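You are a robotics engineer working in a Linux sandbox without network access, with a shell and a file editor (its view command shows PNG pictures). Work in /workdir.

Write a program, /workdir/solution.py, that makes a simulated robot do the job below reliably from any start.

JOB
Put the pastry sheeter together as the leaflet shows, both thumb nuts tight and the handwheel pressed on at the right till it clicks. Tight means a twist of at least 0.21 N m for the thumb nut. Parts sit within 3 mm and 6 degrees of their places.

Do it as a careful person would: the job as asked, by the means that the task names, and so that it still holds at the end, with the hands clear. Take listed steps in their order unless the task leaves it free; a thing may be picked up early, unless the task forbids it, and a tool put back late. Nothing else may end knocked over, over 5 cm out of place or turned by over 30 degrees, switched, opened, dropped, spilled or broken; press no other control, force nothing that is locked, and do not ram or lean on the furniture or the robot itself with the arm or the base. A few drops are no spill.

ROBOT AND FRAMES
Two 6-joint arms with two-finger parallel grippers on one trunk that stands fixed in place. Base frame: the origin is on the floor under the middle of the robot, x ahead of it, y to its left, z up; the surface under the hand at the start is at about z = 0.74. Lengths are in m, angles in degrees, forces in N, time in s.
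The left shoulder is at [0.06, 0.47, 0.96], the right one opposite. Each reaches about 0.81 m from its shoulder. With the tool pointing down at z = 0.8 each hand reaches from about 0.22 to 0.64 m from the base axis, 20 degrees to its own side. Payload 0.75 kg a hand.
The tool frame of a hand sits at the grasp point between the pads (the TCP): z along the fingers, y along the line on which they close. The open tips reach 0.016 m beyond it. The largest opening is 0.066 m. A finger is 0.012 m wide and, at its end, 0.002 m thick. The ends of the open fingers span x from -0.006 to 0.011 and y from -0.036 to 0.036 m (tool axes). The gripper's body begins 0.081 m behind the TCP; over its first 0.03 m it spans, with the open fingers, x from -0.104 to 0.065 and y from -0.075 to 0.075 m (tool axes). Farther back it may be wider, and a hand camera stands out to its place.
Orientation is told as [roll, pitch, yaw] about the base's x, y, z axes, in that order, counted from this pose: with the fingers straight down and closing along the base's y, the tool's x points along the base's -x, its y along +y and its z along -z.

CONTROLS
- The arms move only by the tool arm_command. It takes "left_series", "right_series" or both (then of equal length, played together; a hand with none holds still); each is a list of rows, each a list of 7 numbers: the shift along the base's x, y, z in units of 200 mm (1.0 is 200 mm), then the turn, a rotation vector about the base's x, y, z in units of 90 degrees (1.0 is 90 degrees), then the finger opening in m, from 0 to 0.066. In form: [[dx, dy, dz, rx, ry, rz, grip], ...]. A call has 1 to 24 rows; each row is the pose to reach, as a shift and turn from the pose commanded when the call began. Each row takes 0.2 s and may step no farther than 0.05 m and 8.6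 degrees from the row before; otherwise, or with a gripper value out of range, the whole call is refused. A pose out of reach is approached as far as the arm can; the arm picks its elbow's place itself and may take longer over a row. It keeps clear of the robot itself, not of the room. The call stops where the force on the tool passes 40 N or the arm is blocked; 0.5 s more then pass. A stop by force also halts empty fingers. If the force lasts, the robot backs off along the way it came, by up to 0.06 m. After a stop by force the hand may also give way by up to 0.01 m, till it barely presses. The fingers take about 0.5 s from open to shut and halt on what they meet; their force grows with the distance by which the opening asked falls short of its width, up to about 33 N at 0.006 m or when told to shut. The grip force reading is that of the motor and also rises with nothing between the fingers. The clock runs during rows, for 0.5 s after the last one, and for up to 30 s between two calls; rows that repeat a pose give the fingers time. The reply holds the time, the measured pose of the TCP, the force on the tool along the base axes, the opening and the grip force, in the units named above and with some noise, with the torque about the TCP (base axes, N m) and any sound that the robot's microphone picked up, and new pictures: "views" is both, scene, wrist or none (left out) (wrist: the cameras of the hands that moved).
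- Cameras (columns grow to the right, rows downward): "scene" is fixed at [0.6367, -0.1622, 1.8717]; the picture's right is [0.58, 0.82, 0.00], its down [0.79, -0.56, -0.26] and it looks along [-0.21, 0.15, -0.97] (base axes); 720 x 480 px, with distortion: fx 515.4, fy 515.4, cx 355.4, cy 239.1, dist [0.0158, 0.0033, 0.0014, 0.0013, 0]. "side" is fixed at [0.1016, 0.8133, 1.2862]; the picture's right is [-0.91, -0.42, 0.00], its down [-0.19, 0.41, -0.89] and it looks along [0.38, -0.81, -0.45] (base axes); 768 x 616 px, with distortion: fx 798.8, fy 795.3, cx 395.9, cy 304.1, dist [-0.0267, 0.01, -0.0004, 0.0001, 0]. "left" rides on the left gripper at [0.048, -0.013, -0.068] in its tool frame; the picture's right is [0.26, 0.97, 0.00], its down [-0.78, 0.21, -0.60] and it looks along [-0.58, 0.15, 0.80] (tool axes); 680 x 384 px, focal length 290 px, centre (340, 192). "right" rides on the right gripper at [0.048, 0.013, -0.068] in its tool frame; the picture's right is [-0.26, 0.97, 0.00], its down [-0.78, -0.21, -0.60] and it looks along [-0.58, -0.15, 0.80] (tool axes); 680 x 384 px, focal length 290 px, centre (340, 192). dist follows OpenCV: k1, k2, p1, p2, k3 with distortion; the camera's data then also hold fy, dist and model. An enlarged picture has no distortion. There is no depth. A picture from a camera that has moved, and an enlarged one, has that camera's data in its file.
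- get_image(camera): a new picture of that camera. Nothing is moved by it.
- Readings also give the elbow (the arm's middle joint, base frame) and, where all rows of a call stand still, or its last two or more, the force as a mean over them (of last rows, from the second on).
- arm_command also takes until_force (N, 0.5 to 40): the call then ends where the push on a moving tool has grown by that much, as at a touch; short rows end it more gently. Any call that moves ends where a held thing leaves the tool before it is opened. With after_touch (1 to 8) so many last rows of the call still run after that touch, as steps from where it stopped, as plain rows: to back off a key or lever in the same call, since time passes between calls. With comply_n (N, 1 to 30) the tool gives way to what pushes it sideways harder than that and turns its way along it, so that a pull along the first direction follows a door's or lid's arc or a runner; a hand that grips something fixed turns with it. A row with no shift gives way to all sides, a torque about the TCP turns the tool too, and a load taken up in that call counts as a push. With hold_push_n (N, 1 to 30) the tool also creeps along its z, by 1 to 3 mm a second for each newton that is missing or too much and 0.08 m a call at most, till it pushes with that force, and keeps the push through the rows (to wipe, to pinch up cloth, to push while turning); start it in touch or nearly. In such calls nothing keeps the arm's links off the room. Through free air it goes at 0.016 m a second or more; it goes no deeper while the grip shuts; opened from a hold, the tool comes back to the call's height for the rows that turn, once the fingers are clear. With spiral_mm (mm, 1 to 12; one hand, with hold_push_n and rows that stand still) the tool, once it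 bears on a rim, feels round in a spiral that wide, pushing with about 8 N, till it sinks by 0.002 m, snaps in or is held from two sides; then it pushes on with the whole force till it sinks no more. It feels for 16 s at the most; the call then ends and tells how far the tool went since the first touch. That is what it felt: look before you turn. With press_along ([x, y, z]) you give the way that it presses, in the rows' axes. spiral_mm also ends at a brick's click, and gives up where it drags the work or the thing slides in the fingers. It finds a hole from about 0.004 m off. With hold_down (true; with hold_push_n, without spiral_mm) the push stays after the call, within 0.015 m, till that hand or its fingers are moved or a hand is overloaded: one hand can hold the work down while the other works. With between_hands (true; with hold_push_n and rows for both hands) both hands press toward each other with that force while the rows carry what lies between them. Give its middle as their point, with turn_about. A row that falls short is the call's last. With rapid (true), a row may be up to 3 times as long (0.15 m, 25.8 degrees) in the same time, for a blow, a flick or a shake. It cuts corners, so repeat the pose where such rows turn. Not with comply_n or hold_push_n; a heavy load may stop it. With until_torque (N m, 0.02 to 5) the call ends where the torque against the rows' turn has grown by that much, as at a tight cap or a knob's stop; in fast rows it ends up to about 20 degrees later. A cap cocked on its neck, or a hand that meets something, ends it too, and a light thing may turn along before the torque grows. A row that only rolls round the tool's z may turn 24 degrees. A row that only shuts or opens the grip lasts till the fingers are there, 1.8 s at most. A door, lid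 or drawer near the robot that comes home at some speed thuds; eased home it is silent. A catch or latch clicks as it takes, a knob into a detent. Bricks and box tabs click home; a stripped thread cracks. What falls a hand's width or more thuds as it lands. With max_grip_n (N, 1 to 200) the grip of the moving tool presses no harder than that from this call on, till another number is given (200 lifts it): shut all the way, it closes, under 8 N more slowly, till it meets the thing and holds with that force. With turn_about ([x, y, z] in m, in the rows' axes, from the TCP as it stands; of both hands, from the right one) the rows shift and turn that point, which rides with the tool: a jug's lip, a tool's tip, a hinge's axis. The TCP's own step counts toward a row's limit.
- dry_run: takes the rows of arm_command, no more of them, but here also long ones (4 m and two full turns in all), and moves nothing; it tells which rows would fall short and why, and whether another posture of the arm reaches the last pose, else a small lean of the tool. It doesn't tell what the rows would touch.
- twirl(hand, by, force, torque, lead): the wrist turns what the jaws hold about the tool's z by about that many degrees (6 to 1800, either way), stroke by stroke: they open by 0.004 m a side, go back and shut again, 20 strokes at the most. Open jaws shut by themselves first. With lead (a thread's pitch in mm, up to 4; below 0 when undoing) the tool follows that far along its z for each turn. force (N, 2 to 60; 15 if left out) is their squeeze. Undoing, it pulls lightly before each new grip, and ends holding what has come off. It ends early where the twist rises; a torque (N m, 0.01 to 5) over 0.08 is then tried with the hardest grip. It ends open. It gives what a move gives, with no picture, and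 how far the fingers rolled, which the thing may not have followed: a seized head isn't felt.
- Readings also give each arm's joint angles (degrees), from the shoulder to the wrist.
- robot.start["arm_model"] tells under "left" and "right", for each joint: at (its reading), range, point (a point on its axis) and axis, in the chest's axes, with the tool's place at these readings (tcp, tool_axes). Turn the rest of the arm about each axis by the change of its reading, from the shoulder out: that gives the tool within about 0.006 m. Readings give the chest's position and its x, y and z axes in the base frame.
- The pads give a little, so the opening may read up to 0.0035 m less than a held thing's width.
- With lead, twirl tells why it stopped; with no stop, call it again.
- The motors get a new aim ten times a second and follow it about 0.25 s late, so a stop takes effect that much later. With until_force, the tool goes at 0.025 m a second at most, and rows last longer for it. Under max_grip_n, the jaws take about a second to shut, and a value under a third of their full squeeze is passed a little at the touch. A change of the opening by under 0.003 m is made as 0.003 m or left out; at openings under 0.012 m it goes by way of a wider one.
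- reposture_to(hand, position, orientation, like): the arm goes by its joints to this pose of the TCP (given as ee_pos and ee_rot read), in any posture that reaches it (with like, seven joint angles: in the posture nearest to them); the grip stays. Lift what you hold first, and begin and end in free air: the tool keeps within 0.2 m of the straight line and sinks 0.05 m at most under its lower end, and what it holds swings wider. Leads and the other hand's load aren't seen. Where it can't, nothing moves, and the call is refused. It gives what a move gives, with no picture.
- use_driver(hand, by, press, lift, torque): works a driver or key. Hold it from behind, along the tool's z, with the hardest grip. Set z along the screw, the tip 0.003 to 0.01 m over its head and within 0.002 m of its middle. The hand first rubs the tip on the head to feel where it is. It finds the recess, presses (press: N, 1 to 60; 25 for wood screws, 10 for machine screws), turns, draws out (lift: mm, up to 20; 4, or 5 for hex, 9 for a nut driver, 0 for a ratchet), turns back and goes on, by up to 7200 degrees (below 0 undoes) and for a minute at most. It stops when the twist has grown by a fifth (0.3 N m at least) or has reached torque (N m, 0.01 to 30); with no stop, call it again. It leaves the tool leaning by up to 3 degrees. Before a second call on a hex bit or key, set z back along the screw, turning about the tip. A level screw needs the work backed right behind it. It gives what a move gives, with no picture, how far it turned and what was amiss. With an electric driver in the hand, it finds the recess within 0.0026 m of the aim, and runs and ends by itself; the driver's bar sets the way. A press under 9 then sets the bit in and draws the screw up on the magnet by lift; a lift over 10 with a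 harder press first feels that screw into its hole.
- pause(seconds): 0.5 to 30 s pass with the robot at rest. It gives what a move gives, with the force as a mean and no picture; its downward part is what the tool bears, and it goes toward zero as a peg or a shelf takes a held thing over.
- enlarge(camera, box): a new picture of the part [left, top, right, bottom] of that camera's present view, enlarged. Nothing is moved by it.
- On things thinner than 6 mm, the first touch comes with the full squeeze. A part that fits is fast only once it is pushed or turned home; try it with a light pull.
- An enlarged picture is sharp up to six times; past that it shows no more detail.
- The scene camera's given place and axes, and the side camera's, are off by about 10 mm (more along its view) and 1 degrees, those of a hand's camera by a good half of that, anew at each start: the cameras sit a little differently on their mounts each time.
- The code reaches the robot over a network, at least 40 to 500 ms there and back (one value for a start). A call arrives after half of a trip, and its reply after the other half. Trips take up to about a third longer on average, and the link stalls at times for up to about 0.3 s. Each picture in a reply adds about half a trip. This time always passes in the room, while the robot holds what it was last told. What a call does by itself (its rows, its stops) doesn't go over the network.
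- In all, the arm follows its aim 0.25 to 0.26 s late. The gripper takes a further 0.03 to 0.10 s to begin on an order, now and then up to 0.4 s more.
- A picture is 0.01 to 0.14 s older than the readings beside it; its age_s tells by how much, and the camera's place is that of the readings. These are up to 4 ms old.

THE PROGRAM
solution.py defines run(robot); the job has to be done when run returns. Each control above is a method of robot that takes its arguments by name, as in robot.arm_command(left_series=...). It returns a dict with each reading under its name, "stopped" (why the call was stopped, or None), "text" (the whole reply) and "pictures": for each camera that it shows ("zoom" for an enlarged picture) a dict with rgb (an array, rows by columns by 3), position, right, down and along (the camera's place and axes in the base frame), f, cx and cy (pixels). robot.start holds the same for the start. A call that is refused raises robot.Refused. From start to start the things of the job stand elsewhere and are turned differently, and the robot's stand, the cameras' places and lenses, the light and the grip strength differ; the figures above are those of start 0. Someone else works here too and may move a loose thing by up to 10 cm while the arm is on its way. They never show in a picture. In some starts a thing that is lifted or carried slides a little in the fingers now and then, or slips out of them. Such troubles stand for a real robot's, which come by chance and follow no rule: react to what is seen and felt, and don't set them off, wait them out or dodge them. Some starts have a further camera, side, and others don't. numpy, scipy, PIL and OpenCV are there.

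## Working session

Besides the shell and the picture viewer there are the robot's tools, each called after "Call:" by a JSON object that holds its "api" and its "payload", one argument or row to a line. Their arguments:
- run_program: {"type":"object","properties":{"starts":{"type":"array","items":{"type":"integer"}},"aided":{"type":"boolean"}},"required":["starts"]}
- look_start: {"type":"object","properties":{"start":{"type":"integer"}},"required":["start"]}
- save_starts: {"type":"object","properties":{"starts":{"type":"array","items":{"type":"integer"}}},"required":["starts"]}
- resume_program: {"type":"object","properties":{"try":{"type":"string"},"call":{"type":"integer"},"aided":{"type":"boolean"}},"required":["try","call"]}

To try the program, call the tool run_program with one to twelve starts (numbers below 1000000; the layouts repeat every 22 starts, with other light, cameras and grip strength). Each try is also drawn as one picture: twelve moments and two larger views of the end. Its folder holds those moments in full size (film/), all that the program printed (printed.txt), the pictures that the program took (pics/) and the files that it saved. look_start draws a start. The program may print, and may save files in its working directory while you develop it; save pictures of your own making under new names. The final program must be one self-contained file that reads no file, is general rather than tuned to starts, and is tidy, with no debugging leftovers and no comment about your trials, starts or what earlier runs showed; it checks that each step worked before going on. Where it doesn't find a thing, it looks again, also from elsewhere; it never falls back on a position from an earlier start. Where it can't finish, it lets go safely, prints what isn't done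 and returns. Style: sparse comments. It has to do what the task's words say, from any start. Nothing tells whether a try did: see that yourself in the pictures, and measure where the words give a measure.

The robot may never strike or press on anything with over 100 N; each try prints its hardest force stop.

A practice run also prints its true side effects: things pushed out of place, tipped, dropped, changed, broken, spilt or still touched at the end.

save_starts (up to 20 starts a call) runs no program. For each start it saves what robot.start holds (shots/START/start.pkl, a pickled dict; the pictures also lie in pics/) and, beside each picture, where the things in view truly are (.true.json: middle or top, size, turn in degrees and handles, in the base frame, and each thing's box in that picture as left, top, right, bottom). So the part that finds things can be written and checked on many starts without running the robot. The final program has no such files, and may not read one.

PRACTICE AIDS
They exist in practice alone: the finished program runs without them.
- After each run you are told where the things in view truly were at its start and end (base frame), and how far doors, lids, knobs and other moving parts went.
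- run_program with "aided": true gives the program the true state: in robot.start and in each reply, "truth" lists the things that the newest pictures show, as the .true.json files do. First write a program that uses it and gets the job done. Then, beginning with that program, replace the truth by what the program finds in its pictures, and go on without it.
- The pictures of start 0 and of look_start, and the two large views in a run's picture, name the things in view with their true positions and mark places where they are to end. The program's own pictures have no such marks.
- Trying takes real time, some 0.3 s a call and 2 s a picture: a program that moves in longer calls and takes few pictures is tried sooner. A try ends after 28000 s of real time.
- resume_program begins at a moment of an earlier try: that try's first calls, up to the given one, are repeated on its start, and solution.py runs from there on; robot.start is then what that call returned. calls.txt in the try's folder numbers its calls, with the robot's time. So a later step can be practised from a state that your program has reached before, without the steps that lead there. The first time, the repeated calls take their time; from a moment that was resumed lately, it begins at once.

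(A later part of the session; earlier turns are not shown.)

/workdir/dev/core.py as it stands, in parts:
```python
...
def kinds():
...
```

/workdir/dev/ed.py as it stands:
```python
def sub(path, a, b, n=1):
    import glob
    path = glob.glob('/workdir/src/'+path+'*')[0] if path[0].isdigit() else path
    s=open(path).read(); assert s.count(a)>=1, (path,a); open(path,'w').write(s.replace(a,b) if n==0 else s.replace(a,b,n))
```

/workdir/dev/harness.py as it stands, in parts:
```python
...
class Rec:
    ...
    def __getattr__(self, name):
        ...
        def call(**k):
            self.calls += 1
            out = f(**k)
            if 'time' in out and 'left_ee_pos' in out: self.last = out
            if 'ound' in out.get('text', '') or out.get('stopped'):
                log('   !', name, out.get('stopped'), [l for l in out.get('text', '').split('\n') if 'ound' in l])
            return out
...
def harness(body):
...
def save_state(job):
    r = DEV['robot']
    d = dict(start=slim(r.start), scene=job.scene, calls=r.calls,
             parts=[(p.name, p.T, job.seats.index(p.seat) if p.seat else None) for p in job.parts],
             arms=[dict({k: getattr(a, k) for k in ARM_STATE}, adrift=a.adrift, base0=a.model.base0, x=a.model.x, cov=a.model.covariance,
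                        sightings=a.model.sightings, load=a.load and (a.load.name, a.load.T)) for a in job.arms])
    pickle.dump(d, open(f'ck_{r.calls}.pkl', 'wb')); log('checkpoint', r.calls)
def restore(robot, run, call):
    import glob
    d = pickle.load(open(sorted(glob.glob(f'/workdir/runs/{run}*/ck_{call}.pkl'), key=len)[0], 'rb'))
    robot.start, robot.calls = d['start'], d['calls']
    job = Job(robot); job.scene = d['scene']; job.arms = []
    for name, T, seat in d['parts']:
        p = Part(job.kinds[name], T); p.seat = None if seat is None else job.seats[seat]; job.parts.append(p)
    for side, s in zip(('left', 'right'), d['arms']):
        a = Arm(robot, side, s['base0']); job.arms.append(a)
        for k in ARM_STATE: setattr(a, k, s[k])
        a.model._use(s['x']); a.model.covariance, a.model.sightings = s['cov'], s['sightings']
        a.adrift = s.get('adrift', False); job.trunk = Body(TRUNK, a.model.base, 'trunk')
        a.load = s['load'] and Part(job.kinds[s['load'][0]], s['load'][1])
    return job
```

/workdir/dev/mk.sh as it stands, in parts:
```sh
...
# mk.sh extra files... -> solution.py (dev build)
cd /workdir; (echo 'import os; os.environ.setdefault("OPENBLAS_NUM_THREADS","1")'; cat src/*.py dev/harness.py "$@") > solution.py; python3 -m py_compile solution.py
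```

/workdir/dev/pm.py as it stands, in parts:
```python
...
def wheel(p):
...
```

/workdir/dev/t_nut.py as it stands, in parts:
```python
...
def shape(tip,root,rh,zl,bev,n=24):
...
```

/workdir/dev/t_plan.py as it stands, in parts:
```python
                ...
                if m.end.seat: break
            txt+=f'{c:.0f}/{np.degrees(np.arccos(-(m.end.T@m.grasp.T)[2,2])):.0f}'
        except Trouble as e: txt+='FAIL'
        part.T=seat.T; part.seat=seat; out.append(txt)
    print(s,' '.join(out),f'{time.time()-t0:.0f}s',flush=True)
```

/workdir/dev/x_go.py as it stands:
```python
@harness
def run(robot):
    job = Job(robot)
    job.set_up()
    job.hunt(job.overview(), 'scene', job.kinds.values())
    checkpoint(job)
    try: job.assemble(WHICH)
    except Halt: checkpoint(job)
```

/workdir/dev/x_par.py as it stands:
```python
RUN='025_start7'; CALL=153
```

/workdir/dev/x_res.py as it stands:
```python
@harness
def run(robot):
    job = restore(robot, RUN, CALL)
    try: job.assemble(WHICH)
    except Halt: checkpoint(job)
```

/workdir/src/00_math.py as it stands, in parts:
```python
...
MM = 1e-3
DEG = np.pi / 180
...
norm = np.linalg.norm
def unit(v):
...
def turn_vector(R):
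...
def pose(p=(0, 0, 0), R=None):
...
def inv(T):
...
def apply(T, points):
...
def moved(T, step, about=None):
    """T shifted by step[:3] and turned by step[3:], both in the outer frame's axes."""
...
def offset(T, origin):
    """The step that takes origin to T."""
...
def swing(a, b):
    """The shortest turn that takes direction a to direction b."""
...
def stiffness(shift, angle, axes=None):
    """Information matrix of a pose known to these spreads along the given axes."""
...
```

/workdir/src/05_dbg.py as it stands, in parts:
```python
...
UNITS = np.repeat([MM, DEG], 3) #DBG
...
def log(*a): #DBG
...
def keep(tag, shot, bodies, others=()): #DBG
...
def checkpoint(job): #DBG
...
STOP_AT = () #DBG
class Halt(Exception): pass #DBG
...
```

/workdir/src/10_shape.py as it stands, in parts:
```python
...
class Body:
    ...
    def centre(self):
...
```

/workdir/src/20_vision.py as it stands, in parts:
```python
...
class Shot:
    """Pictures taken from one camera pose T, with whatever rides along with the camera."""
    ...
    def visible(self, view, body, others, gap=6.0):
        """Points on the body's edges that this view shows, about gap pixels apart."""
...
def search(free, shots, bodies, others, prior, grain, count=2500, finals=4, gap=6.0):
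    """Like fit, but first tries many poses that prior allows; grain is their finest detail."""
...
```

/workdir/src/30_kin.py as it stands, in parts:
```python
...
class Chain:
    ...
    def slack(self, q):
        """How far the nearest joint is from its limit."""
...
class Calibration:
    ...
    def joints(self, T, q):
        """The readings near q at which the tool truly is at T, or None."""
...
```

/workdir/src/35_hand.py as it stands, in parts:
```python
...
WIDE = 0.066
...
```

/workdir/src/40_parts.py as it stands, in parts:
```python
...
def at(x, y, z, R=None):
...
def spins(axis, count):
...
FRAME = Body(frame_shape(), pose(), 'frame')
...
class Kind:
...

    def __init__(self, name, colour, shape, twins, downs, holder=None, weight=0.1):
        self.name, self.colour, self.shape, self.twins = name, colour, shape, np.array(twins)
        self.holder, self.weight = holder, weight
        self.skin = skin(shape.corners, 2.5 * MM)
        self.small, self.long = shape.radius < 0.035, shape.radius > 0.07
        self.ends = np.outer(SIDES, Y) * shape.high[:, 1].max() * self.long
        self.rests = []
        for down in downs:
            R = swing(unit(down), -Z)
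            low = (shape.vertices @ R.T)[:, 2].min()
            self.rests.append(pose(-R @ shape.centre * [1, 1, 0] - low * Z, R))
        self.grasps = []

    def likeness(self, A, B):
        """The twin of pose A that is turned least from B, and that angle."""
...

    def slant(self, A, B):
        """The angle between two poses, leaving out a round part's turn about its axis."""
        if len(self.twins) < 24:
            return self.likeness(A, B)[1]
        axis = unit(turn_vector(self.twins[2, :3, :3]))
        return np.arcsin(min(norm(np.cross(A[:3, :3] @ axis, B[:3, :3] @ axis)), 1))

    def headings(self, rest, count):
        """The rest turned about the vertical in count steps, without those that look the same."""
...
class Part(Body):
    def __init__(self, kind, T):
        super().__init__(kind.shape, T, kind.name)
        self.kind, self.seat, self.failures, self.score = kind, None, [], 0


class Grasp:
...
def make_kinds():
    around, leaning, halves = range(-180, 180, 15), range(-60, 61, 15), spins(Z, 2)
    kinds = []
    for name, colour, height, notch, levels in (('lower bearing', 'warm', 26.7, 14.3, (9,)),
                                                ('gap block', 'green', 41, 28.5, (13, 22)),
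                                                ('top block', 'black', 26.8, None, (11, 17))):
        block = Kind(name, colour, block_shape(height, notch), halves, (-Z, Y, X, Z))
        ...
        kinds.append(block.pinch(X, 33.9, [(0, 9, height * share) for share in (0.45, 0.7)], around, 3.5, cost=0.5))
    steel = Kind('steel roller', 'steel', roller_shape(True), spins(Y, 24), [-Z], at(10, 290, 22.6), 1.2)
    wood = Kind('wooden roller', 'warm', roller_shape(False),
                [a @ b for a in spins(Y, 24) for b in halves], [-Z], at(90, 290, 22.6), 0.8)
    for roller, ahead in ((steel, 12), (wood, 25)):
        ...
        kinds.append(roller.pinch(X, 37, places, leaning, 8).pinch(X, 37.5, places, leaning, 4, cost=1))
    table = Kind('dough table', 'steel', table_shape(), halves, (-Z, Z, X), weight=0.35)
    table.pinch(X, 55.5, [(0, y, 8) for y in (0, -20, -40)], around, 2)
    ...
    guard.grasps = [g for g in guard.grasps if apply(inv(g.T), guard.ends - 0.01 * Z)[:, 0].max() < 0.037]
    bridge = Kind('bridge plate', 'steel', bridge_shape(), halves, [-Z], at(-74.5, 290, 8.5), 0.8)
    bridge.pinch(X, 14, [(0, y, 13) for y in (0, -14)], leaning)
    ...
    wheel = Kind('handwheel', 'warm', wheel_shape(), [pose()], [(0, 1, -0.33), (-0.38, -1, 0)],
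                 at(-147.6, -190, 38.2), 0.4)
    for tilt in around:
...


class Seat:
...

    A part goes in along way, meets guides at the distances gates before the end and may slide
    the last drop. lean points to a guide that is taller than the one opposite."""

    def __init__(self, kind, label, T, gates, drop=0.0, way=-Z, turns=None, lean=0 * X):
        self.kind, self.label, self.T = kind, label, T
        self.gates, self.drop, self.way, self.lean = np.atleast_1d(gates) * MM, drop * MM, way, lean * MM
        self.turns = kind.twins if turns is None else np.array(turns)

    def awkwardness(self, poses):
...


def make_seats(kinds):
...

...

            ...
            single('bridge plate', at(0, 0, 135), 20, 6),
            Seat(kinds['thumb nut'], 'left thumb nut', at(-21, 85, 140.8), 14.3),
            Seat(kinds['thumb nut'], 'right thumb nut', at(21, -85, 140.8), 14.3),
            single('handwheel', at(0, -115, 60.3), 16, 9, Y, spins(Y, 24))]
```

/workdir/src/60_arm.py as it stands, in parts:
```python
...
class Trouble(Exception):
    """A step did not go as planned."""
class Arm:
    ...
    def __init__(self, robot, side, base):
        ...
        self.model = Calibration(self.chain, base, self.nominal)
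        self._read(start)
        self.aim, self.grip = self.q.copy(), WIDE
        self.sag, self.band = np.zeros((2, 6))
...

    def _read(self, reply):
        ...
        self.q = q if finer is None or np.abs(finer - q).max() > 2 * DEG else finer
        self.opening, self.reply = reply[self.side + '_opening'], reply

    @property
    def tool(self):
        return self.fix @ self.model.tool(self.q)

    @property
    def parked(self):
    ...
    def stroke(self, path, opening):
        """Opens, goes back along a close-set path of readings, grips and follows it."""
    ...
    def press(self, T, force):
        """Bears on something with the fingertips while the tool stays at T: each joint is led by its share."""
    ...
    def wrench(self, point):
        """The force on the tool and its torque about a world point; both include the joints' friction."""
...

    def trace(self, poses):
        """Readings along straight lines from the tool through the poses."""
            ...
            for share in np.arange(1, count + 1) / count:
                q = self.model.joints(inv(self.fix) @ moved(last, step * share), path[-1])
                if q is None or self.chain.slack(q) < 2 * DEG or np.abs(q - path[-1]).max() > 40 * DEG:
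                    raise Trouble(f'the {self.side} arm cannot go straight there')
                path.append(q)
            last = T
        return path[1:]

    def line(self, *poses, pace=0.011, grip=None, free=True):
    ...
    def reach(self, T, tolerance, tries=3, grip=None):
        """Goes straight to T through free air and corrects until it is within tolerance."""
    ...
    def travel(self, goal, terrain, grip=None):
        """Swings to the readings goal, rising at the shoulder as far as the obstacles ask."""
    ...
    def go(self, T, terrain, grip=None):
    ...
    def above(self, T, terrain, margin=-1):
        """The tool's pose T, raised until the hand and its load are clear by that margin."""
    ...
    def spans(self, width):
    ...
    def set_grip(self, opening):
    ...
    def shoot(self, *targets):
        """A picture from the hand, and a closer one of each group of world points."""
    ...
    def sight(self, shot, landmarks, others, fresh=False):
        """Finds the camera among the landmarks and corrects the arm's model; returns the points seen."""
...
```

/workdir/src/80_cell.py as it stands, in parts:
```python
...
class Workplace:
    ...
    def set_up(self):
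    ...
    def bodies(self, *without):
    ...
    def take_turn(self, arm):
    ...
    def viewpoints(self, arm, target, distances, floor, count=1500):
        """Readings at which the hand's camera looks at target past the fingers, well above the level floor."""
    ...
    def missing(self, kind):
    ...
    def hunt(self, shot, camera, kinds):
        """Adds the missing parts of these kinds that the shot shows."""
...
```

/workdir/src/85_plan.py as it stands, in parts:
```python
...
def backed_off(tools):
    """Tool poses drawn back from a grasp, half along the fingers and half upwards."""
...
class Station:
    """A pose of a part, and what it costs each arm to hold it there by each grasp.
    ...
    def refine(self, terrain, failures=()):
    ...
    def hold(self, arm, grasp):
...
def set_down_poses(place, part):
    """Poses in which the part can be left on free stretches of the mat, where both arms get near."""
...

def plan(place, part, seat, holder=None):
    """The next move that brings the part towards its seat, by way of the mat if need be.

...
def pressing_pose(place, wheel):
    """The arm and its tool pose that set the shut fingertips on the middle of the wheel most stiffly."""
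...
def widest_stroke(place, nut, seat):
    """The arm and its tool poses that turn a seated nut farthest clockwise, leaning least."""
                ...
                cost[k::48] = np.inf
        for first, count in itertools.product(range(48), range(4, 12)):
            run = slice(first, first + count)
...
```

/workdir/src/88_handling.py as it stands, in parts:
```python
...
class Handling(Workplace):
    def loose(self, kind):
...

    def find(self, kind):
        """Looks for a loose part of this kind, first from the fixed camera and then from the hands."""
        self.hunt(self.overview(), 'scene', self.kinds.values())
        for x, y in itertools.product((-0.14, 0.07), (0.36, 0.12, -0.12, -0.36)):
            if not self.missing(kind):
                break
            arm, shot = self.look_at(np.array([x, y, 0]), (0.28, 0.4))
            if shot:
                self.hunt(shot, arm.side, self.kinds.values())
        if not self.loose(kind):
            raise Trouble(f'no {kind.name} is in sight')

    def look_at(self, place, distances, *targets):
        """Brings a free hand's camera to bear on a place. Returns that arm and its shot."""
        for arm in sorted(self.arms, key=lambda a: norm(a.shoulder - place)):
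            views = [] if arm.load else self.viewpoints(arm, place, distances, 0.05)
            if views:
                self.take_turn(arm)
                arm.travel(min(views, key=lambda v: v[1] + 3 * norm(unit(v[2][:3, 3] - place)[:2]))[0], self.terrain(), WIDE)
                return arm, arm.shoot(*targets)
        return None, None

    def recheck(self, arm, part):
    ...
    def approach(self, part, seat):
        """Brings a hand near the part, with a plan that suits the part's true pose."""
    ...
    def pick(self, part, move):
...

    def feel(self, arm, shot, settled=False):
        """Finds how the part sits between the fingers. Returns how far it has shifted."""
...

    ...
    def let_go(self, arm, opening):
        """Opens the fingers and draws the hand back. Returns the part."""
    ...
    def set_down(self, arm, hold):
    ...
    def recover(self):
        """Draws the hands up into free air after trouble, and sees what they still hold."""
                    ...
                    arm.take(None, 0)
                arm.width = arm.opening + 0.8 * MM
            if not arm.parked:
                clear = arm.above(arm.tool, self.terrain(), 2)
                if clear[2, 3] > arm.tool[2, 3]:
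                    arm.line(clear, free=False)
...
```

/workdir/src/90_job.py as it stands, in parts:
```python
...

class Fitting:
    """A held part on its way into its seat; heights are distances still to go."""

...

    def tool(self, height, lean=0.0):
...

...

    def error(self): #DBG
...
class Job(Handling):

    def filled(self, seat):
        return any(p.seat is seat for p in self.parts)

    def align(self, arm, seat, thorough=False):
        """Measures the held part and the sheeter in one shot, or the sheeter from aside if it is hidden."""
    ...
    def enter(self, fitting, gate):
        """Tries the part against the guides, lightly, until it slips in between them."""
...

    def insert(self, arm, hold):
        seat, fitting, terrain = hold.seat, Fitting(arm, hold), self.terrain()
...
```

```bash
cd /workdir; cat > /tmp/e.py <<'EOF'
import sys,re; sys.path.insert(0,'dev')
from ed import sub
sub('40', "holder=None, weight=0.1)", "holder=None, weight=0.4)")
sub('40', "at(10, 290, 22.6), 1.2)", "at(10, 290, 22.6), 4.8)")
sub('40', "at(90, 290, 22.6), 0.8)", "at(90, 290, 22.6), 3.2)")
sub('40', "weight=0.35)", "weight=1.4)")
sub('40', "at(-74.5, 290, 8.5), 0.8)", "at(-74.5, 290, 8.5), 3.2)")
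sub('40', "at(-147.6, -190, 38.2), 0.4)", "at(-147.6, -190, 38.2), 1.6)")
sub('40', '''    def slant(self, A, B):
        """The angle between two poses, leaving out a round part's turn about its axis."""
        if len(self.twins) < 24:
            return self.likeness(A, B)[1]
        axis = unit(turn_vector(self.twins[2, :3, :3]))
        return np.arcsin(min(norm(np.cross(A[:3, :3] @ axis, B[:3, :3] @ axis)), 1))

''', '')
sub('40', '''    the last drop. lean points to a guide that is taller than the one opposite."""

    def __init__(self, kind, label, T, gates, drop=0.0, way=-Z, turns=None, lean=0 * X):
        self.kind, self.label, self.T = kind, label, T
        self.gates, self.drop, self.way, self.lean = np.atleast_1d(gates) * MM, drop * MM, way, lean * MM
        self.turns = kind.twins if turns is None else np.array(turns)
''', '''    the last drop. It halts short of the end if it then has to be screwed or pressed home.
    lean points to a guide that is taller than the one opposite."""

    def __init__(self, kind, label, T, gates, drop=0.0, short=0.0, way=-Z, turns=None, lean=0 * X):
        self.kind, self.label, self.T, self.done = kind, label, T, False
        self.gates, self.drop, self.short = np.atleast_1d(gates) * MM, drop * MM, short * MM
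        self.way, self.lean = way, lean * MM
        self.turns = kind.twins if turns is None else np.array(turns)
        self.axle = unit(turn_vector(self.turns[2, :3, :3])) if len(self.turns) >= 24 else 0 * X

    def nearest(self, T):
        """The seated pose that is turned least from T."""
        home = self.kind.likeness(self.T, T)[0]
        if self.axle.any():
            home[:3, :3] = swing(T[:3, :3] @ self.axle, home[:3, :3] @ self.axle) @ T[:3, :3]
        return home

    def distance(self, T):
        """How far a part in pose T still has to go."""
        return (self.T[:3, 3] - T[:3, 3]) @ self.way
''')
sub('40', "at(-21, 85, 140.8), 14.3)", "at(-21, 85, 140.8), 14.3, short=7.3)")
sub('40', "at(21, -85, 140.8), 14.3)", "at(21, -85, 140.8), 14.3, short=7.3)")
sub('40', "at(0, -115, 60.3), 16, 9, Y, spins(Y, 24))", "at(0, -114.5, 60.3), 16.5, 5, 1, Y, spins(Y, 24))")
sub('60', '''        self._read(start)
''', '''        self.heard = []
        self._read(start)
''')
sub('60', '''        self.opening, self.reply = reply[self.side + '_opening'], reply
''', '''        self.opening, self.reply = reply[self.side + '_opening'], reply
        self.heard += [line for line in reply.get('text', '').splitlines() if line.startswith('heard')]

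    @property
    def clicked(self):
        return any(word in line for line in self.heard for word in ('snap', 'click'))
''')
sub('88', '''    def look_at(self, place, distances, *targets):
        """Brings a free hand's camera to bear on a place. Returns that arm and its shot."""
        for arm in sorted(self.arms, key=lambda a: norm(a.shoulder - place)):
            views = [] if arm.load else self.viewpoints(arm, place, distances, 0.05)
            if views:
                self.take_turn(arm)
                arm.travel(min(views, key=lambda v: v[1] + 3 * norm(unit(v[2][:3, 3] - place)[:2]))[0], self.terrain(), WIDE)
                return arm, arm.shoot(*targets)
        return None, None
''', '''    def look_at(self, place, distances, rating):
        """Brings a free hand's camera to bear on a place from the pose that rates best. Returns that arm."""
        views = [(rating(camera) - 0.3 * cost - 0.3 * arm.parked, arm, q) for arm in self.arms if not arm.load
                 for q, cost, camera in self.viewpoints(arm, place, distances, 0.05)]
        if not views:
            return None
        _, arm, q = max(views, key=lambda v: v[0])
        self.take_turn(arm)
        arm.travel(q, self.terrain(), WIDE)
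        return arm
''')
sub('88', '''            arm, shot = self.look_at(np.array([x, y, 0]), (0.28, 0.4))
            if shot:
                self.hunt(shot, arm.side, self.kinds.values())
''', '''            arm = self.look_at(np.array([x, y, 0]), (0.28, 0.4), lambda camera: -2 * camera[2, 2])
            if arm:
                self.hunt(arm.shoot(), arm.side, self.kinds.values())
''')
sub('88', '''                arm.width = arm.opening + 0.8 * MM
''', '''                arm.width = arm.opening + 0.8 * MM
            if not arm.load and arm.opening > arm.grip + 4 * MM:
                arm.set_grip(arm.opening + 8 * MM)
''')
s=open('src/90_job.py').read()
a=s.index('    def filled('); b=s.index('    def align(')
s=s[:a]+s[b:]
a=s.index('    def insert(')
s=s[:a]+'''    def slide_in(self, fitting):
        arm, seat = fitting.arm, fitting.seat
        for gate in seat.gates:
            self.enter(fitting, gate)
        if seat.label in STOP_AT: raise Halt() #DBG
        depth = max(fitting.hold.release, seat.short)
        for push in (0, 5, 12, 20):
            arm.line(fitting.tool(fitting.hold.release - push * MM), pace=0.004 if seat.short else 0.008, free=False)
            log('  down ', push, fitting.error()) #DBG
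            if fitting.height() < depth + 2 * MM:
                return
        if fitting.height() > min(depth + 6 * MM, seat.gates[-1] - 3 * MM):
            raise Trouble(f'the {seat.label} sticks on the way in')

    def insert(self, arm, hold):
        seat, fitting, terrain = hold.seat, Fitting(arm, hold), self.terrain()
        clear = seat.gates[0] + 0.014
        arm.go(arm.above(fitting.tool(clear), terrain), terrain)
        self.align(arm, seat, True)
        arm.heard.clear()
        try:
            self.slide_in(fitting)
        except Trouble:
            arm.line(moved(arm.tool, -seat.way * max(clear - fitting.height(), 0.005)), free=False)
            raise
        part = self.let_go(arm, hold.opening)
        part.seat = seat
        self.inspect(arm, part, not seat.short or arm.clicked and not seat.way[2])

    def measure(self, shots, part, home):
        """Fits a part that was left at its seat. Returns the score, whether it sits right, and whether that is sure."""
        seat, others, best = part.seat, self.bodies(part), None
        gap = np.clip(seat.distance(part.T), 0, 0 if home else seat.gates[-1])
        expected = moved(seat.nearest(part.T), -seat.way * gap)
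        for scale in (1, 3):
            part.T = expected
            prior = stiffness((1 + 2 * np.abs(seat.way)) * MM * scale, (2 + 10 * seat.axle) * DEG * scale)
            located = search(part, shots, [part], others, prior, 0.7 * MM * scale ** 0.5, 600 * scale, 2, 4)
            if best is None or located.score > best.score + 0.05:
                best = located
            if best.score > 0.65:
                break
        part.T = best.T
        seated = seat.nearest(part.T)
        gap = np.clip(seat.distance(part.T), 0, 0 if home else seat.gates[-1] - 5.5 * MM)
        shift = norm(part.centre - apply(seated, part.shape.centre) + seat.way * gap)
        slant, spread = norm(offset(part.T, seated)[3:]), np.sqrt(np.trace(np.linalg.inv(best.information)[:3, :3]))
        log(f' inspect {seat.label} {best.score:.2f} n {best.count}', offset(part.T, seated) / UNITS, 'sd', np.sqrt(np.diag(np.linalg.inv(best.information))) / UNITS) #DBG
        keep('inspect', shots[-1], [part], others) #DBG
        upright = slant < (3.5 if not seat.short else 5.5 if home else 10) * DEG
        return best.score, best.score > 0.45 and shift < 2.4 * MM and upright, shift + 2 * spread < 3 * MM

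    def inspect(self, arm, part, home):
        """Makes sure that a part is at home in its seat, or else that it is well on its way."""
        seat, shots = part.seat, []

        def rating(camera):
            sights = [unit(part.centre - T[:3, 3]) for T in [camera] + [s.T for s in shots]]
            aside = Shot(camera, shots[0].views[:1], shots[0].riders)
            seen = len(aside.visible(aside.views[0], part, self.bodies(), 2)[0])
            return np.log(seen + 1) + 2 * norm(np.cross(sights[0], seat.way)) + norm(np.cross(sights[0], sights[1:]), axis=1).min()

        while arm:
            shots.append(arm.shoot(apply(seat.nearest(part.T), part.shape.vertices)))
            arm.sight(shots[-1], [FRAME], self.bodies())
            score, right, sure = self.measure(shots, part, home)
            if right and (sure or len(shots) > 1) or len(shots) > 2:
                break
            arm = self.look_at(part.centre, (0.17, 0.26), rating)
        if not right:
            part.seat = None
            if score < 0.45:
                self.parts.remove(part)
            raise Trouble(f'the {seat.label} does not sit right')
        seat.done = home

    def twist(self, arm, tools, axis):
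        """The twist that a nut holds out in a slow stroke, less the friction of the arm's joints."""
        arm.set_grip(0.04)
        arm.line(*tools[::-1], pace=0.02)
        readings = []
        for k in range(1, 13):
            arm.line(moved(tools[0], np.r_[0, 0, 0, -4 * k * DEG * Z], axis), free=False)
            readings.append(arm.wrench(axis)[1][2])
            if k == 3:
                arm.set_grip(0)
        arm.set_grip(0.04)
        log('  twists', np.array(readings)) #DBG
        return np.mean(sorted(readings)[-2:]) - np.mean(readings[:3])

    def screw(self, nut):
        """Turns a nut down its stud until the pads slip on it."""
        seat = nut.seat
        arm, tools = widest_stroke(self, nut, seat)
        axis, height = seat.T[:3, 3], np.clip(seat.distance(nut.T), 0, seat.short + 1 * MM)
        gain, twists = PITCH * (len(tools) - 1) / 48, []
        self.take_turn(arm)
        arm.go(backed_off(moved(tools[-1], height * Z)), self.terrain(), 0.04)
        arm.sight(arm.shoot(), [FRAME], self.bodies())
        arm.reach(moved(tools[-1], height * Z), 2 * MM)
        while height > -1.5 * MM and not (len(twists) > 5 and min(twists[-2:]) > np.median(twists) + 0.1):
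            height -= gain
            poses, path = pose(max(height, 0) * Z) @ tools, [arm.q]
            for T in poses[::-1]:
                path.insert(0, arm.readings(T, path[0]))
            arm.stroke(path[:-1], 0.04)
            if not arm.spans(28.5 * MM):
                break
            nut.T = moved(seat.T, max(height, 0) * Z)
            twists.append(arm.wrench(axis)[1][2])
        log(f'  strokes {len(twists)} h {height/MM:.1f} op {arm.opening/MM:.1f}', np.array(twists)) #DBG
        twist = self.twist(arm, poses, axis)
        arm.line(backed_off(arm.tool))
        self.inspect(arm, nut, twist > TIGHT)
        if not seat.done:
            raise Trouble(f'the {seat.label} holds only {twist:.2f} N m')
        print(f'The {seat.label} holds {twist:.2f} N m.')

    def press_home(self, wheel):
        """Presses on the middle of the wheel, harder step by step, until it clicks."""
        arm, T = pressing_pose(self, wheel)
        self.take_turn(arm)
        arm.go(moved(T, -0.045 * Y), self.terrain(), 0)
        arm.sight(arm.shoot(), [FRAME], self.bodies())
        arm.reach(moved(T, -6 * MM * Y), 2 * MM)
        arm.heard.clear()
        try:
            for force in range(2, 36, 3):
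                arm.press(moved(T, Y * max(offset(arm.tool, T)[1], 0)), force * Y)
                if arm.clicked or norm(offset(arm.tool, T)[:3:2]) > 7 * MM:
                    break
        finally:
            arm.line(arm.tool, moved(T, -0.045 * Y), free=False, grip=0)
        self.inspect(arm, wheel, arm.clicked)
        if not wheel.seat.done:
            raise Trouble('the handwheel has not clicked')
        print('The handwheel has clicked.')

    def advance(self, seat):
        """Takes the next step towards filling a seat."""
        for part in self.parts:
            if part.seat is seat and seat.short:
                return self.screw(part) if seat.way[2] else self.press_home(part)
            if part.seat is seat:
                return self.inspect(self.look_at(part.centre, (0.17, 0.26), lambda camera: 0), part, True)
        arm = next((a for a in self.arms if a.load), None) or self.fetch(seat)
        move = plan(self, arm.load, seat, arm)
        return (self.insert if move.end.seat else self.set_down)(arm, move.end)

    def fill(self, seat):
        troubles, upset = [], False
        for _ in range(20):
            log('==', seat.label) #DBG
            try:
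                if upset:
                    upset = False
                    self.recover()
                upset = True
                self.advance(seat)
                upset = False
            except Trouble as trouble:
                log('TROUBLE', trouble) #DBG
                troubles.append(trouble)
            checkpoint(self) #DBG
            if seat.done:
                return
            if len(troubles) > PATIENCE:
                raise troubles[-1]
        raise Trouble(f'the {seat.label} gets no nearer to its place')


def run(robot):
    job = Job(robot)
    try:
        job.set_up()
        for seat in job.seats:
            job.fill(seat)
    except (Trouble, robot.Refused) as trouble:
        print(f'Giving up: {trouble}.')
    job.stand_back()
    undone = [seat.label for seat in job.seats if not seat.done]
    print(f'Not done: {", ".join(undone)}.' if undone else 'The sheeter is put together.')
'''
s=s.replace('''class Fitting:''','''PITCH = 1.25 * MM
TIGHT = 0.24
PATIENCE = 8


class Fitting:''')
open('src/90_job.py','w').write(s)
sub('60', '''    def trace(self, poses):''', '''    def readings(self, T, near):
        q = self.model.joints(inv(self.fix) @ T, near)
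        if q is None or self.chain.slack(q) < 2 * DEG or np.abs(q - near).max() > 40 * DEG:
            raise Trouble(f'the {self.side} arm cannot go straight there')
        return q

    def trace(self, poses):''')
sub('60', '''                q = self.model.joints(inv(self.fix) @ moved(last, step * share), path[-1])
                if q is None or self.chain.slack(q) < 2 * DEG or np.abs(q - path[-1]).max() > 40 * DEG:
                    raise Trouble(f'the {self.side} arm cannot go straight there')
                path.append(q)
''', '''                path.append(self.readings(moved(last, step * share), path[-1]))
''')
sub('88', '''    def feel(self, arm, shot, settled=False):''', '''    def fetch(self, seat):
        """Picks up a part for the seat, first one that lies askew in it. Returns the arm that holds it."""
        if self.missing(seat.kind):
            self.find(seat.kind)
        part = min(self.loose(seat.kind), key=lambda p: (norm(p.centre[:2] - seat.T[:2, 3]) > 0.04, p.tries // 2, -p.centre[1]))
        part.tries += 1
        move = self.approach(part, seat)
        self.pick(part, move)
        return move.arm

    def feel(self, arm, shot, settled=False):''')
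sub('40', "self.kind, self.seat, self.failures, self.score = kind, None, [], 0", "self.kind, self.seat, self.failures, self.tries, self.score = kind, None, [], 0, 0")
s=open('src/88_handling.py').read().rstrip('\n')+'''

    def stand_back(self):
        """Sets down whatever is still held and parks both arms."""
        for attempt in range(4):
            try:
                if attempt:
                    self.recover()
                for arm in self.arms:
                    if arm.load:
                        self.set_down(arm, nearest_spot(self, arm))
                return self.take_turn(None)
            except (Trouble, self.robot.Refused) as trouble:
                print(f'While standing back: {trouble}.')


'''
open('src/88_handling.py','w').write(s)
sub('85', '''def plan(place, part, seat, holder=None):''', '''def nearest_spot(place, arm):
    """Where the arm most easily leaves its load on the mat."""
    part, terrain = arm.load, place.terrain()
    grasps = [Grasp(inv(part.T), arm.width, 0)]
    spots = [Station(T, part.kind.twins, grasps, [arm], askew=0.3).refine(terrain) for T in set_down_poses(place, part)]
    spots = [s for s in spots if np.isfinite(s.costs[0, 0])]
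    if not spots:
        raise Trouble(f'there is no room to leave the {part.name}')
    return min(spots, key=lambda s: s.costs[0, 0]).hold(0, 0)


def plan(place, part, seat, holder=None):''')
h=open('dev/harness.py').read()
h=h.replace("if 'ound' in out.get('text', '') or","if 'heard' in out.get('text', '') or").replace("if 'ound' in l]","if 'heard' in l]")
h=h.replace("calls=r.calls,","calls=r.calls, done=[s.done for s in job.seats],")
h=h.replace("    for side, s in zip(('left'","    for i, s in enumerate(job.seats): s.done = d['done'][i] if 'done' in d else any(p.seat is s for p in job.parts)\n    for side, s in zip(('left'")
open('dev/harness.py','w').write(h)
open('dev/x_go.py','w').write('''PATIENCE = 4
run = harness(run)
''')
open('dev/x_res.py','w').write('''PATIENCE = 4
@harness
def run(robot):
    job = restore(robot, RUN, CALL)
    try:
        for i in WHICH:
            if not job.seats[i].done: job.fill(job.seats[i])
    except Halt: checkpoint(job); return
    except Trouble as t: print('Giving up', t)
    job.stand_back()
''')
EOF
python /tmp/e.py; cat dev/mk.sh; cat src/70_find.py
```

```text
#!/bin/bash
# mk.sh extra files... -> solution.py (dev build)
cd /workdir; (echo 'import os; os.environ.setdefault("OPENBLAS_NUM_THREADS","1")'; cat src/*.py dev/harness.py "$@") > solution.py; python3 -m py_compile solution.py
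# ---------------------------------------------------------------- finding things

MAT_TOP = 0.755


def plan_view(shot, view, xs, ys, z):
    """The picture as a map of the level z, with rows along xs, and which of its cells are in view."""
    grid = np.stack(np.broadcast_arrays(xs[:, None], ys[None], z), -1)
    C = apply(inv(shot.T), grid)
    uv = view.project(C).astype(np.float32)
    return cv2.remap(view.rgb, uv, None, cv2.INTER_LINEAR).astype(np.float32), view.contains(uv) & (C[..., 2] > 0)


def find_mat(shot):
    """The world's pose in the frame of shot, whose z is the base's, from the blue of the mat."""
    cell = 5 * MM
    xs, ys = np.arange(-0.1, 1.1, cell), np.arange(-0.9, 0.9, cell)
    image, seen = plan_view(shot, shot.views[0], xs, ys, MAT_TOP)
    bright = image.min(2)
    white = np.median(image[seen & (bright >= np.percentile(bright[seen], 80))], axis=0)
    r, g, b = ((image + 8) / white).transpose(2, 0, 1)
    blue = (b > 1.3 * r) & (b > 1.08 * g) & (b > 0.25)
    votes = (seen * (blue - 0.6 * (~blue & (b > 0.55)) - 0.1 * ~blue)).astype(np.float32)
    size = tuple(round((high - low) * MM / cell) | 1 for low, high in (MAT_Y, MAT_X))
    best = 0, None
    for angle in np.arange(-60, 61):
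        M = cv2.getRotationMatrix2D((len(ys) / 2, len(xs) / 2), angle, 1)
        level = cv2.warpAffine(votes, M, votes.shape[::-1], flags=cv2.WARP_INVERSE_MAP | cv2.INTER_LINEAR)
        _, share, _, (j, i) = cv2.minMaxLoc(cv2.blur(level, size, borderType=cv2.BORDER_CONSTANT))
        if share > best[0]:
            y, x = M @ [j, i, 1] * cell + [ys[0], xs[0]]
            best = share, pose([x, y, MAT_TOP], turn(Z * angle * DEG)) @ at(-np.mean(MAT_X), 0, 0)
    return best[1] if best[0] > 0.1 else None


def locate_scene(shot, others=()):
    """Settles a fixed camera whose pose is off by a little, mostly by a turn about itself."""
    prior = hinged(shot.T, np.zeros(3), stiffness([6 * MM, 6 * MM, 12 * MM], 1.0 * DEG, shot.T[:3, :3]))
    return search(shot, [shot], [FRAME, MAT], others, prior, 5 * MM, 1500)


def beyond_mat(point):
    """How far a point lies outside the mat, and the way out over that edge."""
    gaps = np.r_[MAT_X[0] * MM - point[0], point[0] - MAT_X[1] * MM, MAT_Y[0] * MM - point[1], point[1] - MAT_Y[1] * MM]
    return gaps.max(), (-X, X, -Y, Y)[gaps.argmax()]


def settle(kind, T):
    """How a part that is level with the mat at T may come to lie: on it, off it or over its edge."""
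    centre, corners = apply(T, kind.shape.centre), apply(T, kind.shape.vertices)
    gap, out = beyond_mat(centre)
    feet = (corners[corners[:, 2] < 1.5 * MM] - centre) @ out + gap
    poses = [T] if gap < 7 * MM else []
    if gap > -5 * MM and feet.min() < 0 and feet.max() > 17 * MM:
        tip = np.cross(Z, out) * np.arcsin(-BENCH / feet.max())
        poses.append(moved(T, np.r_[0, 0, 0, tip], (centre - gap * out) * [1, 1, 0]))
    if gap > -3 * MM and feet.min() > -14 * MM or not poses:
        poses.append(moved(T, BENCH * Z))
    return poses


def resting(part, shift, angle, rise=1.0 * MM):
    """What is known of the pose of a part that lies somewhere about here."""
    level = np.abs(part.T[2, :3]).max() > np.cos(3 * DEG) or part.kind.holder is not None
    rise, lean = (rise, 1.0 * DEG) if level else (4 * MM, 8 * DEG)
    return stiffness([shift, shift, rise], [lean, lean, angle])


def colours(rgb, white):
    """Which pixels could belong to the mat, and which to parts of each colour."""
    r, g, b = np.moveaxis((rgb.astype(np.float32) + 6) / (white + 6), -1, 0)
    warmth, value = np.log(r / b), np.maximum(np.maximum(r, g), b)
    green = g > 1.12 * np.maximum(r, b)
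    mat = (warmth < -0.24) & ~green
    grey = ~mat & ~green & (warmth < 0.25)
    return {'mat': mat, 'green': green, 'warm': ~mat & ~green & ~grey, 'steel': grey,
            'black': grey & (value < 0.6), 'glare': grey & (value > 0.7)}


def whiteness(shot):
    """The colour of the bench and the sheeter's pale frame in this shot."""
    image, seen = plan_view(shot, shot.views[0], np.arange(-0.22, 0.3, 0.005), np.arange(-0.6, 0.6, 0.005), BENCH)
    pixels = image[seen]
    if len(pixels) < 50:
        return np.full(3, 200.0)
    grey = pixels[np.ptp(pixels, axis=1) < 0.22 * pixels.max(1) + 1]
    if len(grey) < 50:
        return np.full(3, 200.0)
    return np.maximum(np.median(grey[grey.min(1) >= np.percentile(grey.min(1), 70)], axis=0), 110)


def silhouette(size, project, bodies):
    mask = np.zeros(size, np.uint8)
    for body in bodies:
        for corners in body.shape.corners:
            uv = np.clip(project(apply(body.T, corners)), -3000, 3000)
            cv2.fillConvexPoly(mask, cv2.convexHull(np.round(uv).astype(np.int32)), 1)
    return mask


def tint(shot, part, others):
    """The share of the part's outline in the shot that has its colour, less that of a rim around it."""
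    back = inv(shot.T)
    centre = apply(back, part.centre)
    view = max(shot.views, key=lambda v: v.f * v.contains(v.project(centre)))
    step = max(int(0.5 * MM * view.f / max(centre[2], 0.02)), 1)
    rgb = cv2.blur(view.rgb, (3, 3))[::step, ::step]

    def mask(bodies):
        return silhouette(rgb.shape[:2], lambda P: view.project(apply(back, P)) / step, bodies)

    front = [b for b in list(others) + shot.covers() if b is not part and norm(b.centre - part.centre) < 0.3
             and apply(back, apply(b.T, b.shape.vertices))[:, 2].min() > 0]
    own, free = mask([part]), mask(front) == 0
    width = 2 * max(int(3 * MM * view.f / max(centre[2], 0.02) / step), 2) + 1
    rim = cv2.dilate(own, np.ones((width, width), np.uint8)) > cv2.dilate(own, np.ones((3, 3), np.uint8))
    inside, around = rgb[(own > 0) & free], rgb[rim & free]
    if min(len(inside), len(around)) < 10:
        return 0.7
    classes = colours(inside, whiteness(shot))
    like = classes[part.kind.colour]
    if part.kind.colour == 'warm' and beyond_mat(part.centre)[0] < 0:
        like = like | classes['glare']
    if part.kind.colour == 'black':
        like = classes['steel'] & ~classes['glare']
    shaded = inside.max(1) < 0.6 * np.percentile(around.max(1), 75)
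    share = min((like | shaded).mean(), 3 * like.mean() + (part.kind.colour in ('black', 'steel')))
    if part.kind.colour != 'steel' and like.any():
        usual = np.median(inside[like], axis=0) + 8
        ratio = np.log((around + 8.0) / usual)
        share -= ((np.abs(ratio.mean(1)) < 0.3) & (np.ptp(ratio, axis=1) < 0.14)).mean()
    return np.clip(1.2 * share, 0, 1)


def guesses(shot, kind, place, radius, count):
    """The count poses for each way of lying, within radius of place, that best match the edges."""
    back, eye = inv(shot.T), shot.T[:3, 3]
    centre = apply(back, place)
    view = max(shot.views, key=lambda v: v.f * v.contains(v.project(centre)))
    one = Shot(shot.T, [view], shot.riders)
    grain = max(1.0 * MM if kind.small else 1.8 * MM, radius / 50)
    k = int(np.clip(np.round(np.log2(grain * view.f / max(centre[2], 0.02))), 0, 4))
    span = int(np.clip(radius * view.f / max(centre[2], 0.02) / 2 ** k, 2, 70))
    maps = np.pad(view.closeness(k), ((0, 0), (span, span), (span, span)), constant_values=0.15)
    windows = np.lib.stride_tricks.sliding_window_view(maps, (2 * span + 1,) * 2, (1, 2))
    chosen = []
    for rest in kind.rests:
        found = []
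        for heading in kind.headings(rest, 24 if kind.small else 72):
            T = settle(kind, pose(place * [1, 1, 0]) @ heading)[0]
            P, t = one.visible(view, Body(kind.shape, T), (), 2 ** k * (2.5 if kind.small else 4))
            if len(P) < 12:
                continue
            uv = view.project(apply(back, P))
            tangent = view.project(apply(back, P + 1e-4 * t)) - uv
            b = np.round(np.arctan2(-tangent[:, 0], tangent[:, 1]) * 8 / np.pi).astype(int) % 8
            u, v = (uv / 2 ** k + 1.5).astype(int).T
            _, top, _, peak = cv2.minMaxLoc(windows[b, v, u].mean(0))
            middle = apply(T, kind.shape.centre)
            ray = shot.T[:3, :3] @ view.rays(view.project(apply(back, middle)) + (np.array(peak) - span) * 2 ** k)
            found.append(((top - 0.2) * len(P) ** 0.3, heading, ray / min(ray[2], -0.05)))
        taken = []
        for rate, heading, ray in sorted(found, key=lambda f: -f[0]):
            if len(taken) < count and all(kind.likeness(heading, other)[1] > 17 * DEG for other in taken):
                taken.append(heading)
                height = apply(heading, kind.shape.centre)[2] - eye[2]
                for T in settle(kind, pose((eye + ray * height) * [1, 1, 0]) @ heading):
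                    chosen.append((rate, moved(T, ray * [1, 1, 0] * (apply(T, kind.shape.centre)[2] - eye[2] - height))))
    return [T for rate, T in chosen if rate > 0.55 * max(c[0] for c in chosen)]


def appraise(shot, part, located, others, trust=0.0):
    """The merit of a fitted part, from 0 to 1, and its rank among rival explanations.

    The colour of a part that is expected there counts at least trust."""
    merit = 0 if clashes(part, others) else located.score * max(tint(shot, part, others), trust)
    usual = 1 if part.T[2, 2] > 0.8 or part.kind.holder is not None else 0.95 if part.kind.small else 0.75
    floating = beyond_mat(part.centre)[0] > 2.5 * MM and apply(part.T, part.shape.vertices)[:, 2].min() > -6 * MM
    return merit, merit * located.count ** 0.15 * usual * (0.88 if floating else 1)


def identify(shot, kind, place, radius, others, trust=0.0):
    """The best explanation of the shot by a part of this kind near place: rank, merit and part."""
    best = 0, 0, None
    for T in guesses(shot, kind, place, radius, 3 if kind.small else 2):
        part = Part(kind, T)
        near = [b for b in others if norm(b.centre - part.centre) < b.shape.radius + 0.2]
        prior = resting(part, 2 * MM, (6 if kind.small else 2.5) * DEG)
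        merit, rank = appraise(shot, part, search(part, [shot], [part], near, prior, 0.8 * MM, 600, 1, 4), near, trust)
        if rank > best[0]:
            best = rank, merit, part
    return best


def clashes(part, others):
    points = apply(part.T, part.kind.skin[::3])
    return any((other.distance(points) < -1 * MM).mean() > 0.04 for other in others
               if other is not part and other is not HOLDERS
               and norm(other.centre - part.centre) < other.shape.radius + part.shape.radius)


def patches(shot, kind, known):
    """Places where the shot shows the kind's colour and nothing known, the likeliest first."""
    cell, level = 2 * MM, 8 * MM
    xs, ys = np.arange(-0.24, 0.28, cell), np.arange(-0.68, 0.68, cell)
    image, seen = plan_view(shot, shot.views[0], xs, ys, level)
    eye = shot.T[:3, 3]

    def project(P):
        P = eye + (P - eye) * (level - eye[2]) / np.minimum(P[:, 2:] - eye[2], -0.01)
        return (P[:, 1::-1] - [ys[0], xs[0]]) / cell

    hidden = cv2.dilate(silhouette(seen.shape, project, known + shot.covers()), np.ones((3, 3), np.uint8))
    hidden[np.ix_(xs > 0.19, (ys > -0.3) & (ys < 0.22))] = 1
    on_mat = cv2.erode(silhouette(seen.shape, project, [MAT]), np.ones((7, 7), np.uint8)) > 0
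    classes = colours(image, whiteness(shot))
    like = {'steel': classes['steel'] & on_mat, 'warm': classes['warm'] | classes['glare'] & on_mat}
    like = (like.get(kind.colour, classes[kind.colour]) & seen & (hidden == 0)).astype(np.float32)
    if kind.small:
        response = cv2.blur(like, (11, 11)) - 1.3 * cv2.blur(like, (35, 35))
    else:
        response = cv2.GaussianBlur(like, (0, 0), 11) - 0.3 * cv2.blur(like, (101, 101))
    response[xs < -0.228] = 0
    while True:
        _, top, _, (j, i) = cv2.minMaxLoc(response)
        if top < 0.15:
            return
        yield np.array([xs[i], ys[j], level]), top
        cv2.circle(response, (j, i), 12 if kind.small else 28, 0, -1)
```

```bash
cd /workdir; cat > /tmp/e.py <<'EOF'
import sys,re; sys.path.insert(0,'dev')
from ed import sub
sub('88', '''    def find(self, kind):
        """Looks for a loose part of this kind, first from the fixed camera and then from the hands."""''', '''    def find(self, *kinds):
        """Looks for the missing parts of these kinds, first from the fixed camera and then from the hands."""''')
sub('88', "            if not self.missing(kind):\n                break", "            if not any(map(self.missing, kinds)):\n                break")
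sub('88', '''        if not self.loose(kind):
            raise Trouble(f'no {kind.name} is in sight')
''', '')
sub('88', '''            self.find(seat.kind)
''', '''            self.find(seat.kind)
        if not self.loose(seat.kind):
            raise Trouble(f'no {seat.kind.name} is in sight')
''')
sub('90', "        job.set_up()\n", "        job.set_up()\n        job.find(*job.kinds.values())\n        checkpoint(job) #DBG\n")
sub('85', "range(4, 12)", "range(8, 12)")
s=open('dev/t_plan.py').read()
s=s.replace("""[2,2])):.0f}'
""","""[2,2])):.0f}'
            if 'nut' in seat.label: a,t=widest_stroke(w,part,seat); txt+=f's{len(t)}'
            if 'wheel' in seat.label: a,T=pressing_pose(w,part); txt+=f'r{m.end.release/MM:.0f}p{a.side[0]}{np.degrees(np.arccos(T[1,2])):.0f}'
""")
open('dev/t_plan.py','w').write(s)
EOF
python /tmp/e.py; cd dev; (OMP_NUM_THREADS=1 python t_plan.py 0 1 2 3 4 5 6 7 8 9 10 > o1.txt 2>&1 &) ; OMP_NUM_THREADS=1 python t_plan.py 11 12 13 14 15 16 17 18 19 20 21 > o2.txt 2>&1; sleep 20; cat o1.txt o2.txt
```

```text
0 R8/20 L1/45 LR9/30 L1/33 L1/30 LR8/15 L1/33 L1/30 LR8/15 R6/20 R2/0 R2/30 L3/60 R2/50s11 R1/20s11 R4/60r2pr20 26s
1 RL27/33 LL12/45 LR10/45 L1/33 L1/45 LR9/45 L1/33 L1/30 R6/30 RL23/65 R3/30 L1/45 L2/45 R5/60s11 RR11/60s10 R4/60r2pr20 25s
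2 R10/20 L1/45 LR9/30 L1/47 L1/30 R2/45 L1/41 L1/30 LR8/15 R8/65 R2/10 L2/45 L3/60 R2/50s11 R1/30s11 R4/60r2pr20 21s
3 R2/7 R2/45 LR9/30 L4/47 L1/60 R1/15 L4/47 L2/60 R1/15 R3/10 R2/0 R1/0 LR7/30 R1/30s11 R0/10s11 R5/60r2pr15 17s
4 R1/7 LR10/45 LR9/30 LR8/21 LR8/15 R1/15 L3/52 R1/15 R0/0 R3/10 R2/0 R1/0 R1/45 R1/20s11 R1/20s11 R11/45r5pr10 30s
5 R7/20 L1/45 LR9/30 L1/33 L1/30 LR8/15 L1/33 L1/15 LR8/15 R8/65 R3/40 L2/30 L1/30 R1/40s11 R1/20s11 R5/60r2pr20 25s
6 R5/17 LL10/30 LR9/30 L1/33 L1/15 R3/45 L0/21 L1/15 R1/15 R5/20 R2/0 R1/30 L1/30 R1/40s11 R1/20s11 R5/60r2pr15 26s
7 R2/7 L1/45 R1/30 L1/47 L2/60 LR8/0 L1/33 L2/30 R1/15 R3/10 R2/0 R1/0 L1/45 R1/30s11 R1/30s11 R5/60r2pr15 21s
8 R16/33 LL18/30 R3/45 L1/47 L1/30 LR8/30 L1/41 L1/30 R1/30 R8/65 R2/10 L2/45 L2/60 R2/50s11 R1/30s11 R4/60r2pr20 20s
9 RLL31/33 LL12/30 LR9/30 L1/33 L1/30 LR8/30 L1/33 L1/15 LR10/30 R10/65 RR12/10 L2/45 L1/45 R2/50s11 R1/30s11 R4/60r2pr20 41s
11 R9/20 L2/45 LR9/30 L1/47 L1/30 R1/30 L1/41 L2/30 LR8/15 R8/65 R2/10 L2/45 L2/45 R2/40s11 R1/20s11 R4/60r2pr15 21s
12 R1/7 LR9/45 LR9/15 LR7/0 LR8/15 R1/15 L4/52 R1/15 R0/0 R2/10 R3/20 R1/0 R1/45 R1/10s11 R0/10s11 R12/45r5pr10 30s
13 R11/20 L1/45 L4/45 L0/21 L1/15 L4/45 L0/21 L1/15 L5/45 R7/65 R2/10 L1/30 L0/30 R2/50s11 R2/40s11 R4/60r2pr20 17s
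14 R2/0 LR9/45 LR10/30 LR10/0 LR8/30 R1/15 LR13/15 LR9/15 R3/30 R2/0 R2/0 R1/0 R2/45 R1/30s11 FAIL R8/60r2pr10 27s
15 R2/7 L1/45 R2/15 L3/47 L3/45 LR7/0 L1/41 LL12/30 LR8/15 R4/20 R2/0 R1/0 L2/45 R1/30s11 R1/20s11 R6/60r2pr10 24s
16 R10/20 LL12/15 L3/45 L0/15 L0/0 R4/15 L0/15 L3/15 L3/45 R8/65 R2/10 L1/0 L0/15 R2/50s11 R1/30s11 R4/60r2pr20 21s
17 R5/17 LL10/45 LR9/30 L1/33 L1/30 R2/0 L1/33 L1/30 R1/0 R4/20 R2/0 R1/30 L2/45 R1/40s11 R4/70s11 R4/60r2pr20 22s
18 FAIL L1/45 LR10/30 L2/47 LL10/45 R1/30 L4/45 L2/30 R2/15 R7/65 R2/10 R3/45 LR11/45 R2/50s11 R1/30s11 R4/60r2pr20 19s
19 R7/20 L3/45 R7/60 L6/47 LL10/60 LR8/15 L5/47 L4/45 LR8/15 RR17/65 R2/0 R2/30 LR8/45 R1/40s10 R1/20s11 R5/60r2pr20 20s
20 R2/0 LR9/45 LR9/30 FAIL R2/30 R0/0 L10/52 R3/45 LR8/0 R2/10 R2/10 R1/0 LR8/30 R1/40s11 R1/30s11 R5/60r2pr10 21s
21 R3/7 L6/45 R2/30 LRR20/15 L3/60 R0/15 L5/52 L3/60 R1/15 R4/20 R2/40 R1/30 LR7/30 R1/30s11 R1/20s11 R6/60r2pr15 19s
```

```bash
cd /workdir; echo "" > dev/x_par.py; dev/mk.sh dev/x_go.py; tail -1 dev/o1.txt
```

```text
9 RLL31/33 LL12/30 LR9/30 L1/33 L1/30 LR8/30 L1/33 L1/15 LR10/30 R10/65 RR12/10 L2/45 L1/45 R2/50s11 R1/30s11 R4/60r2pr20 41s
```

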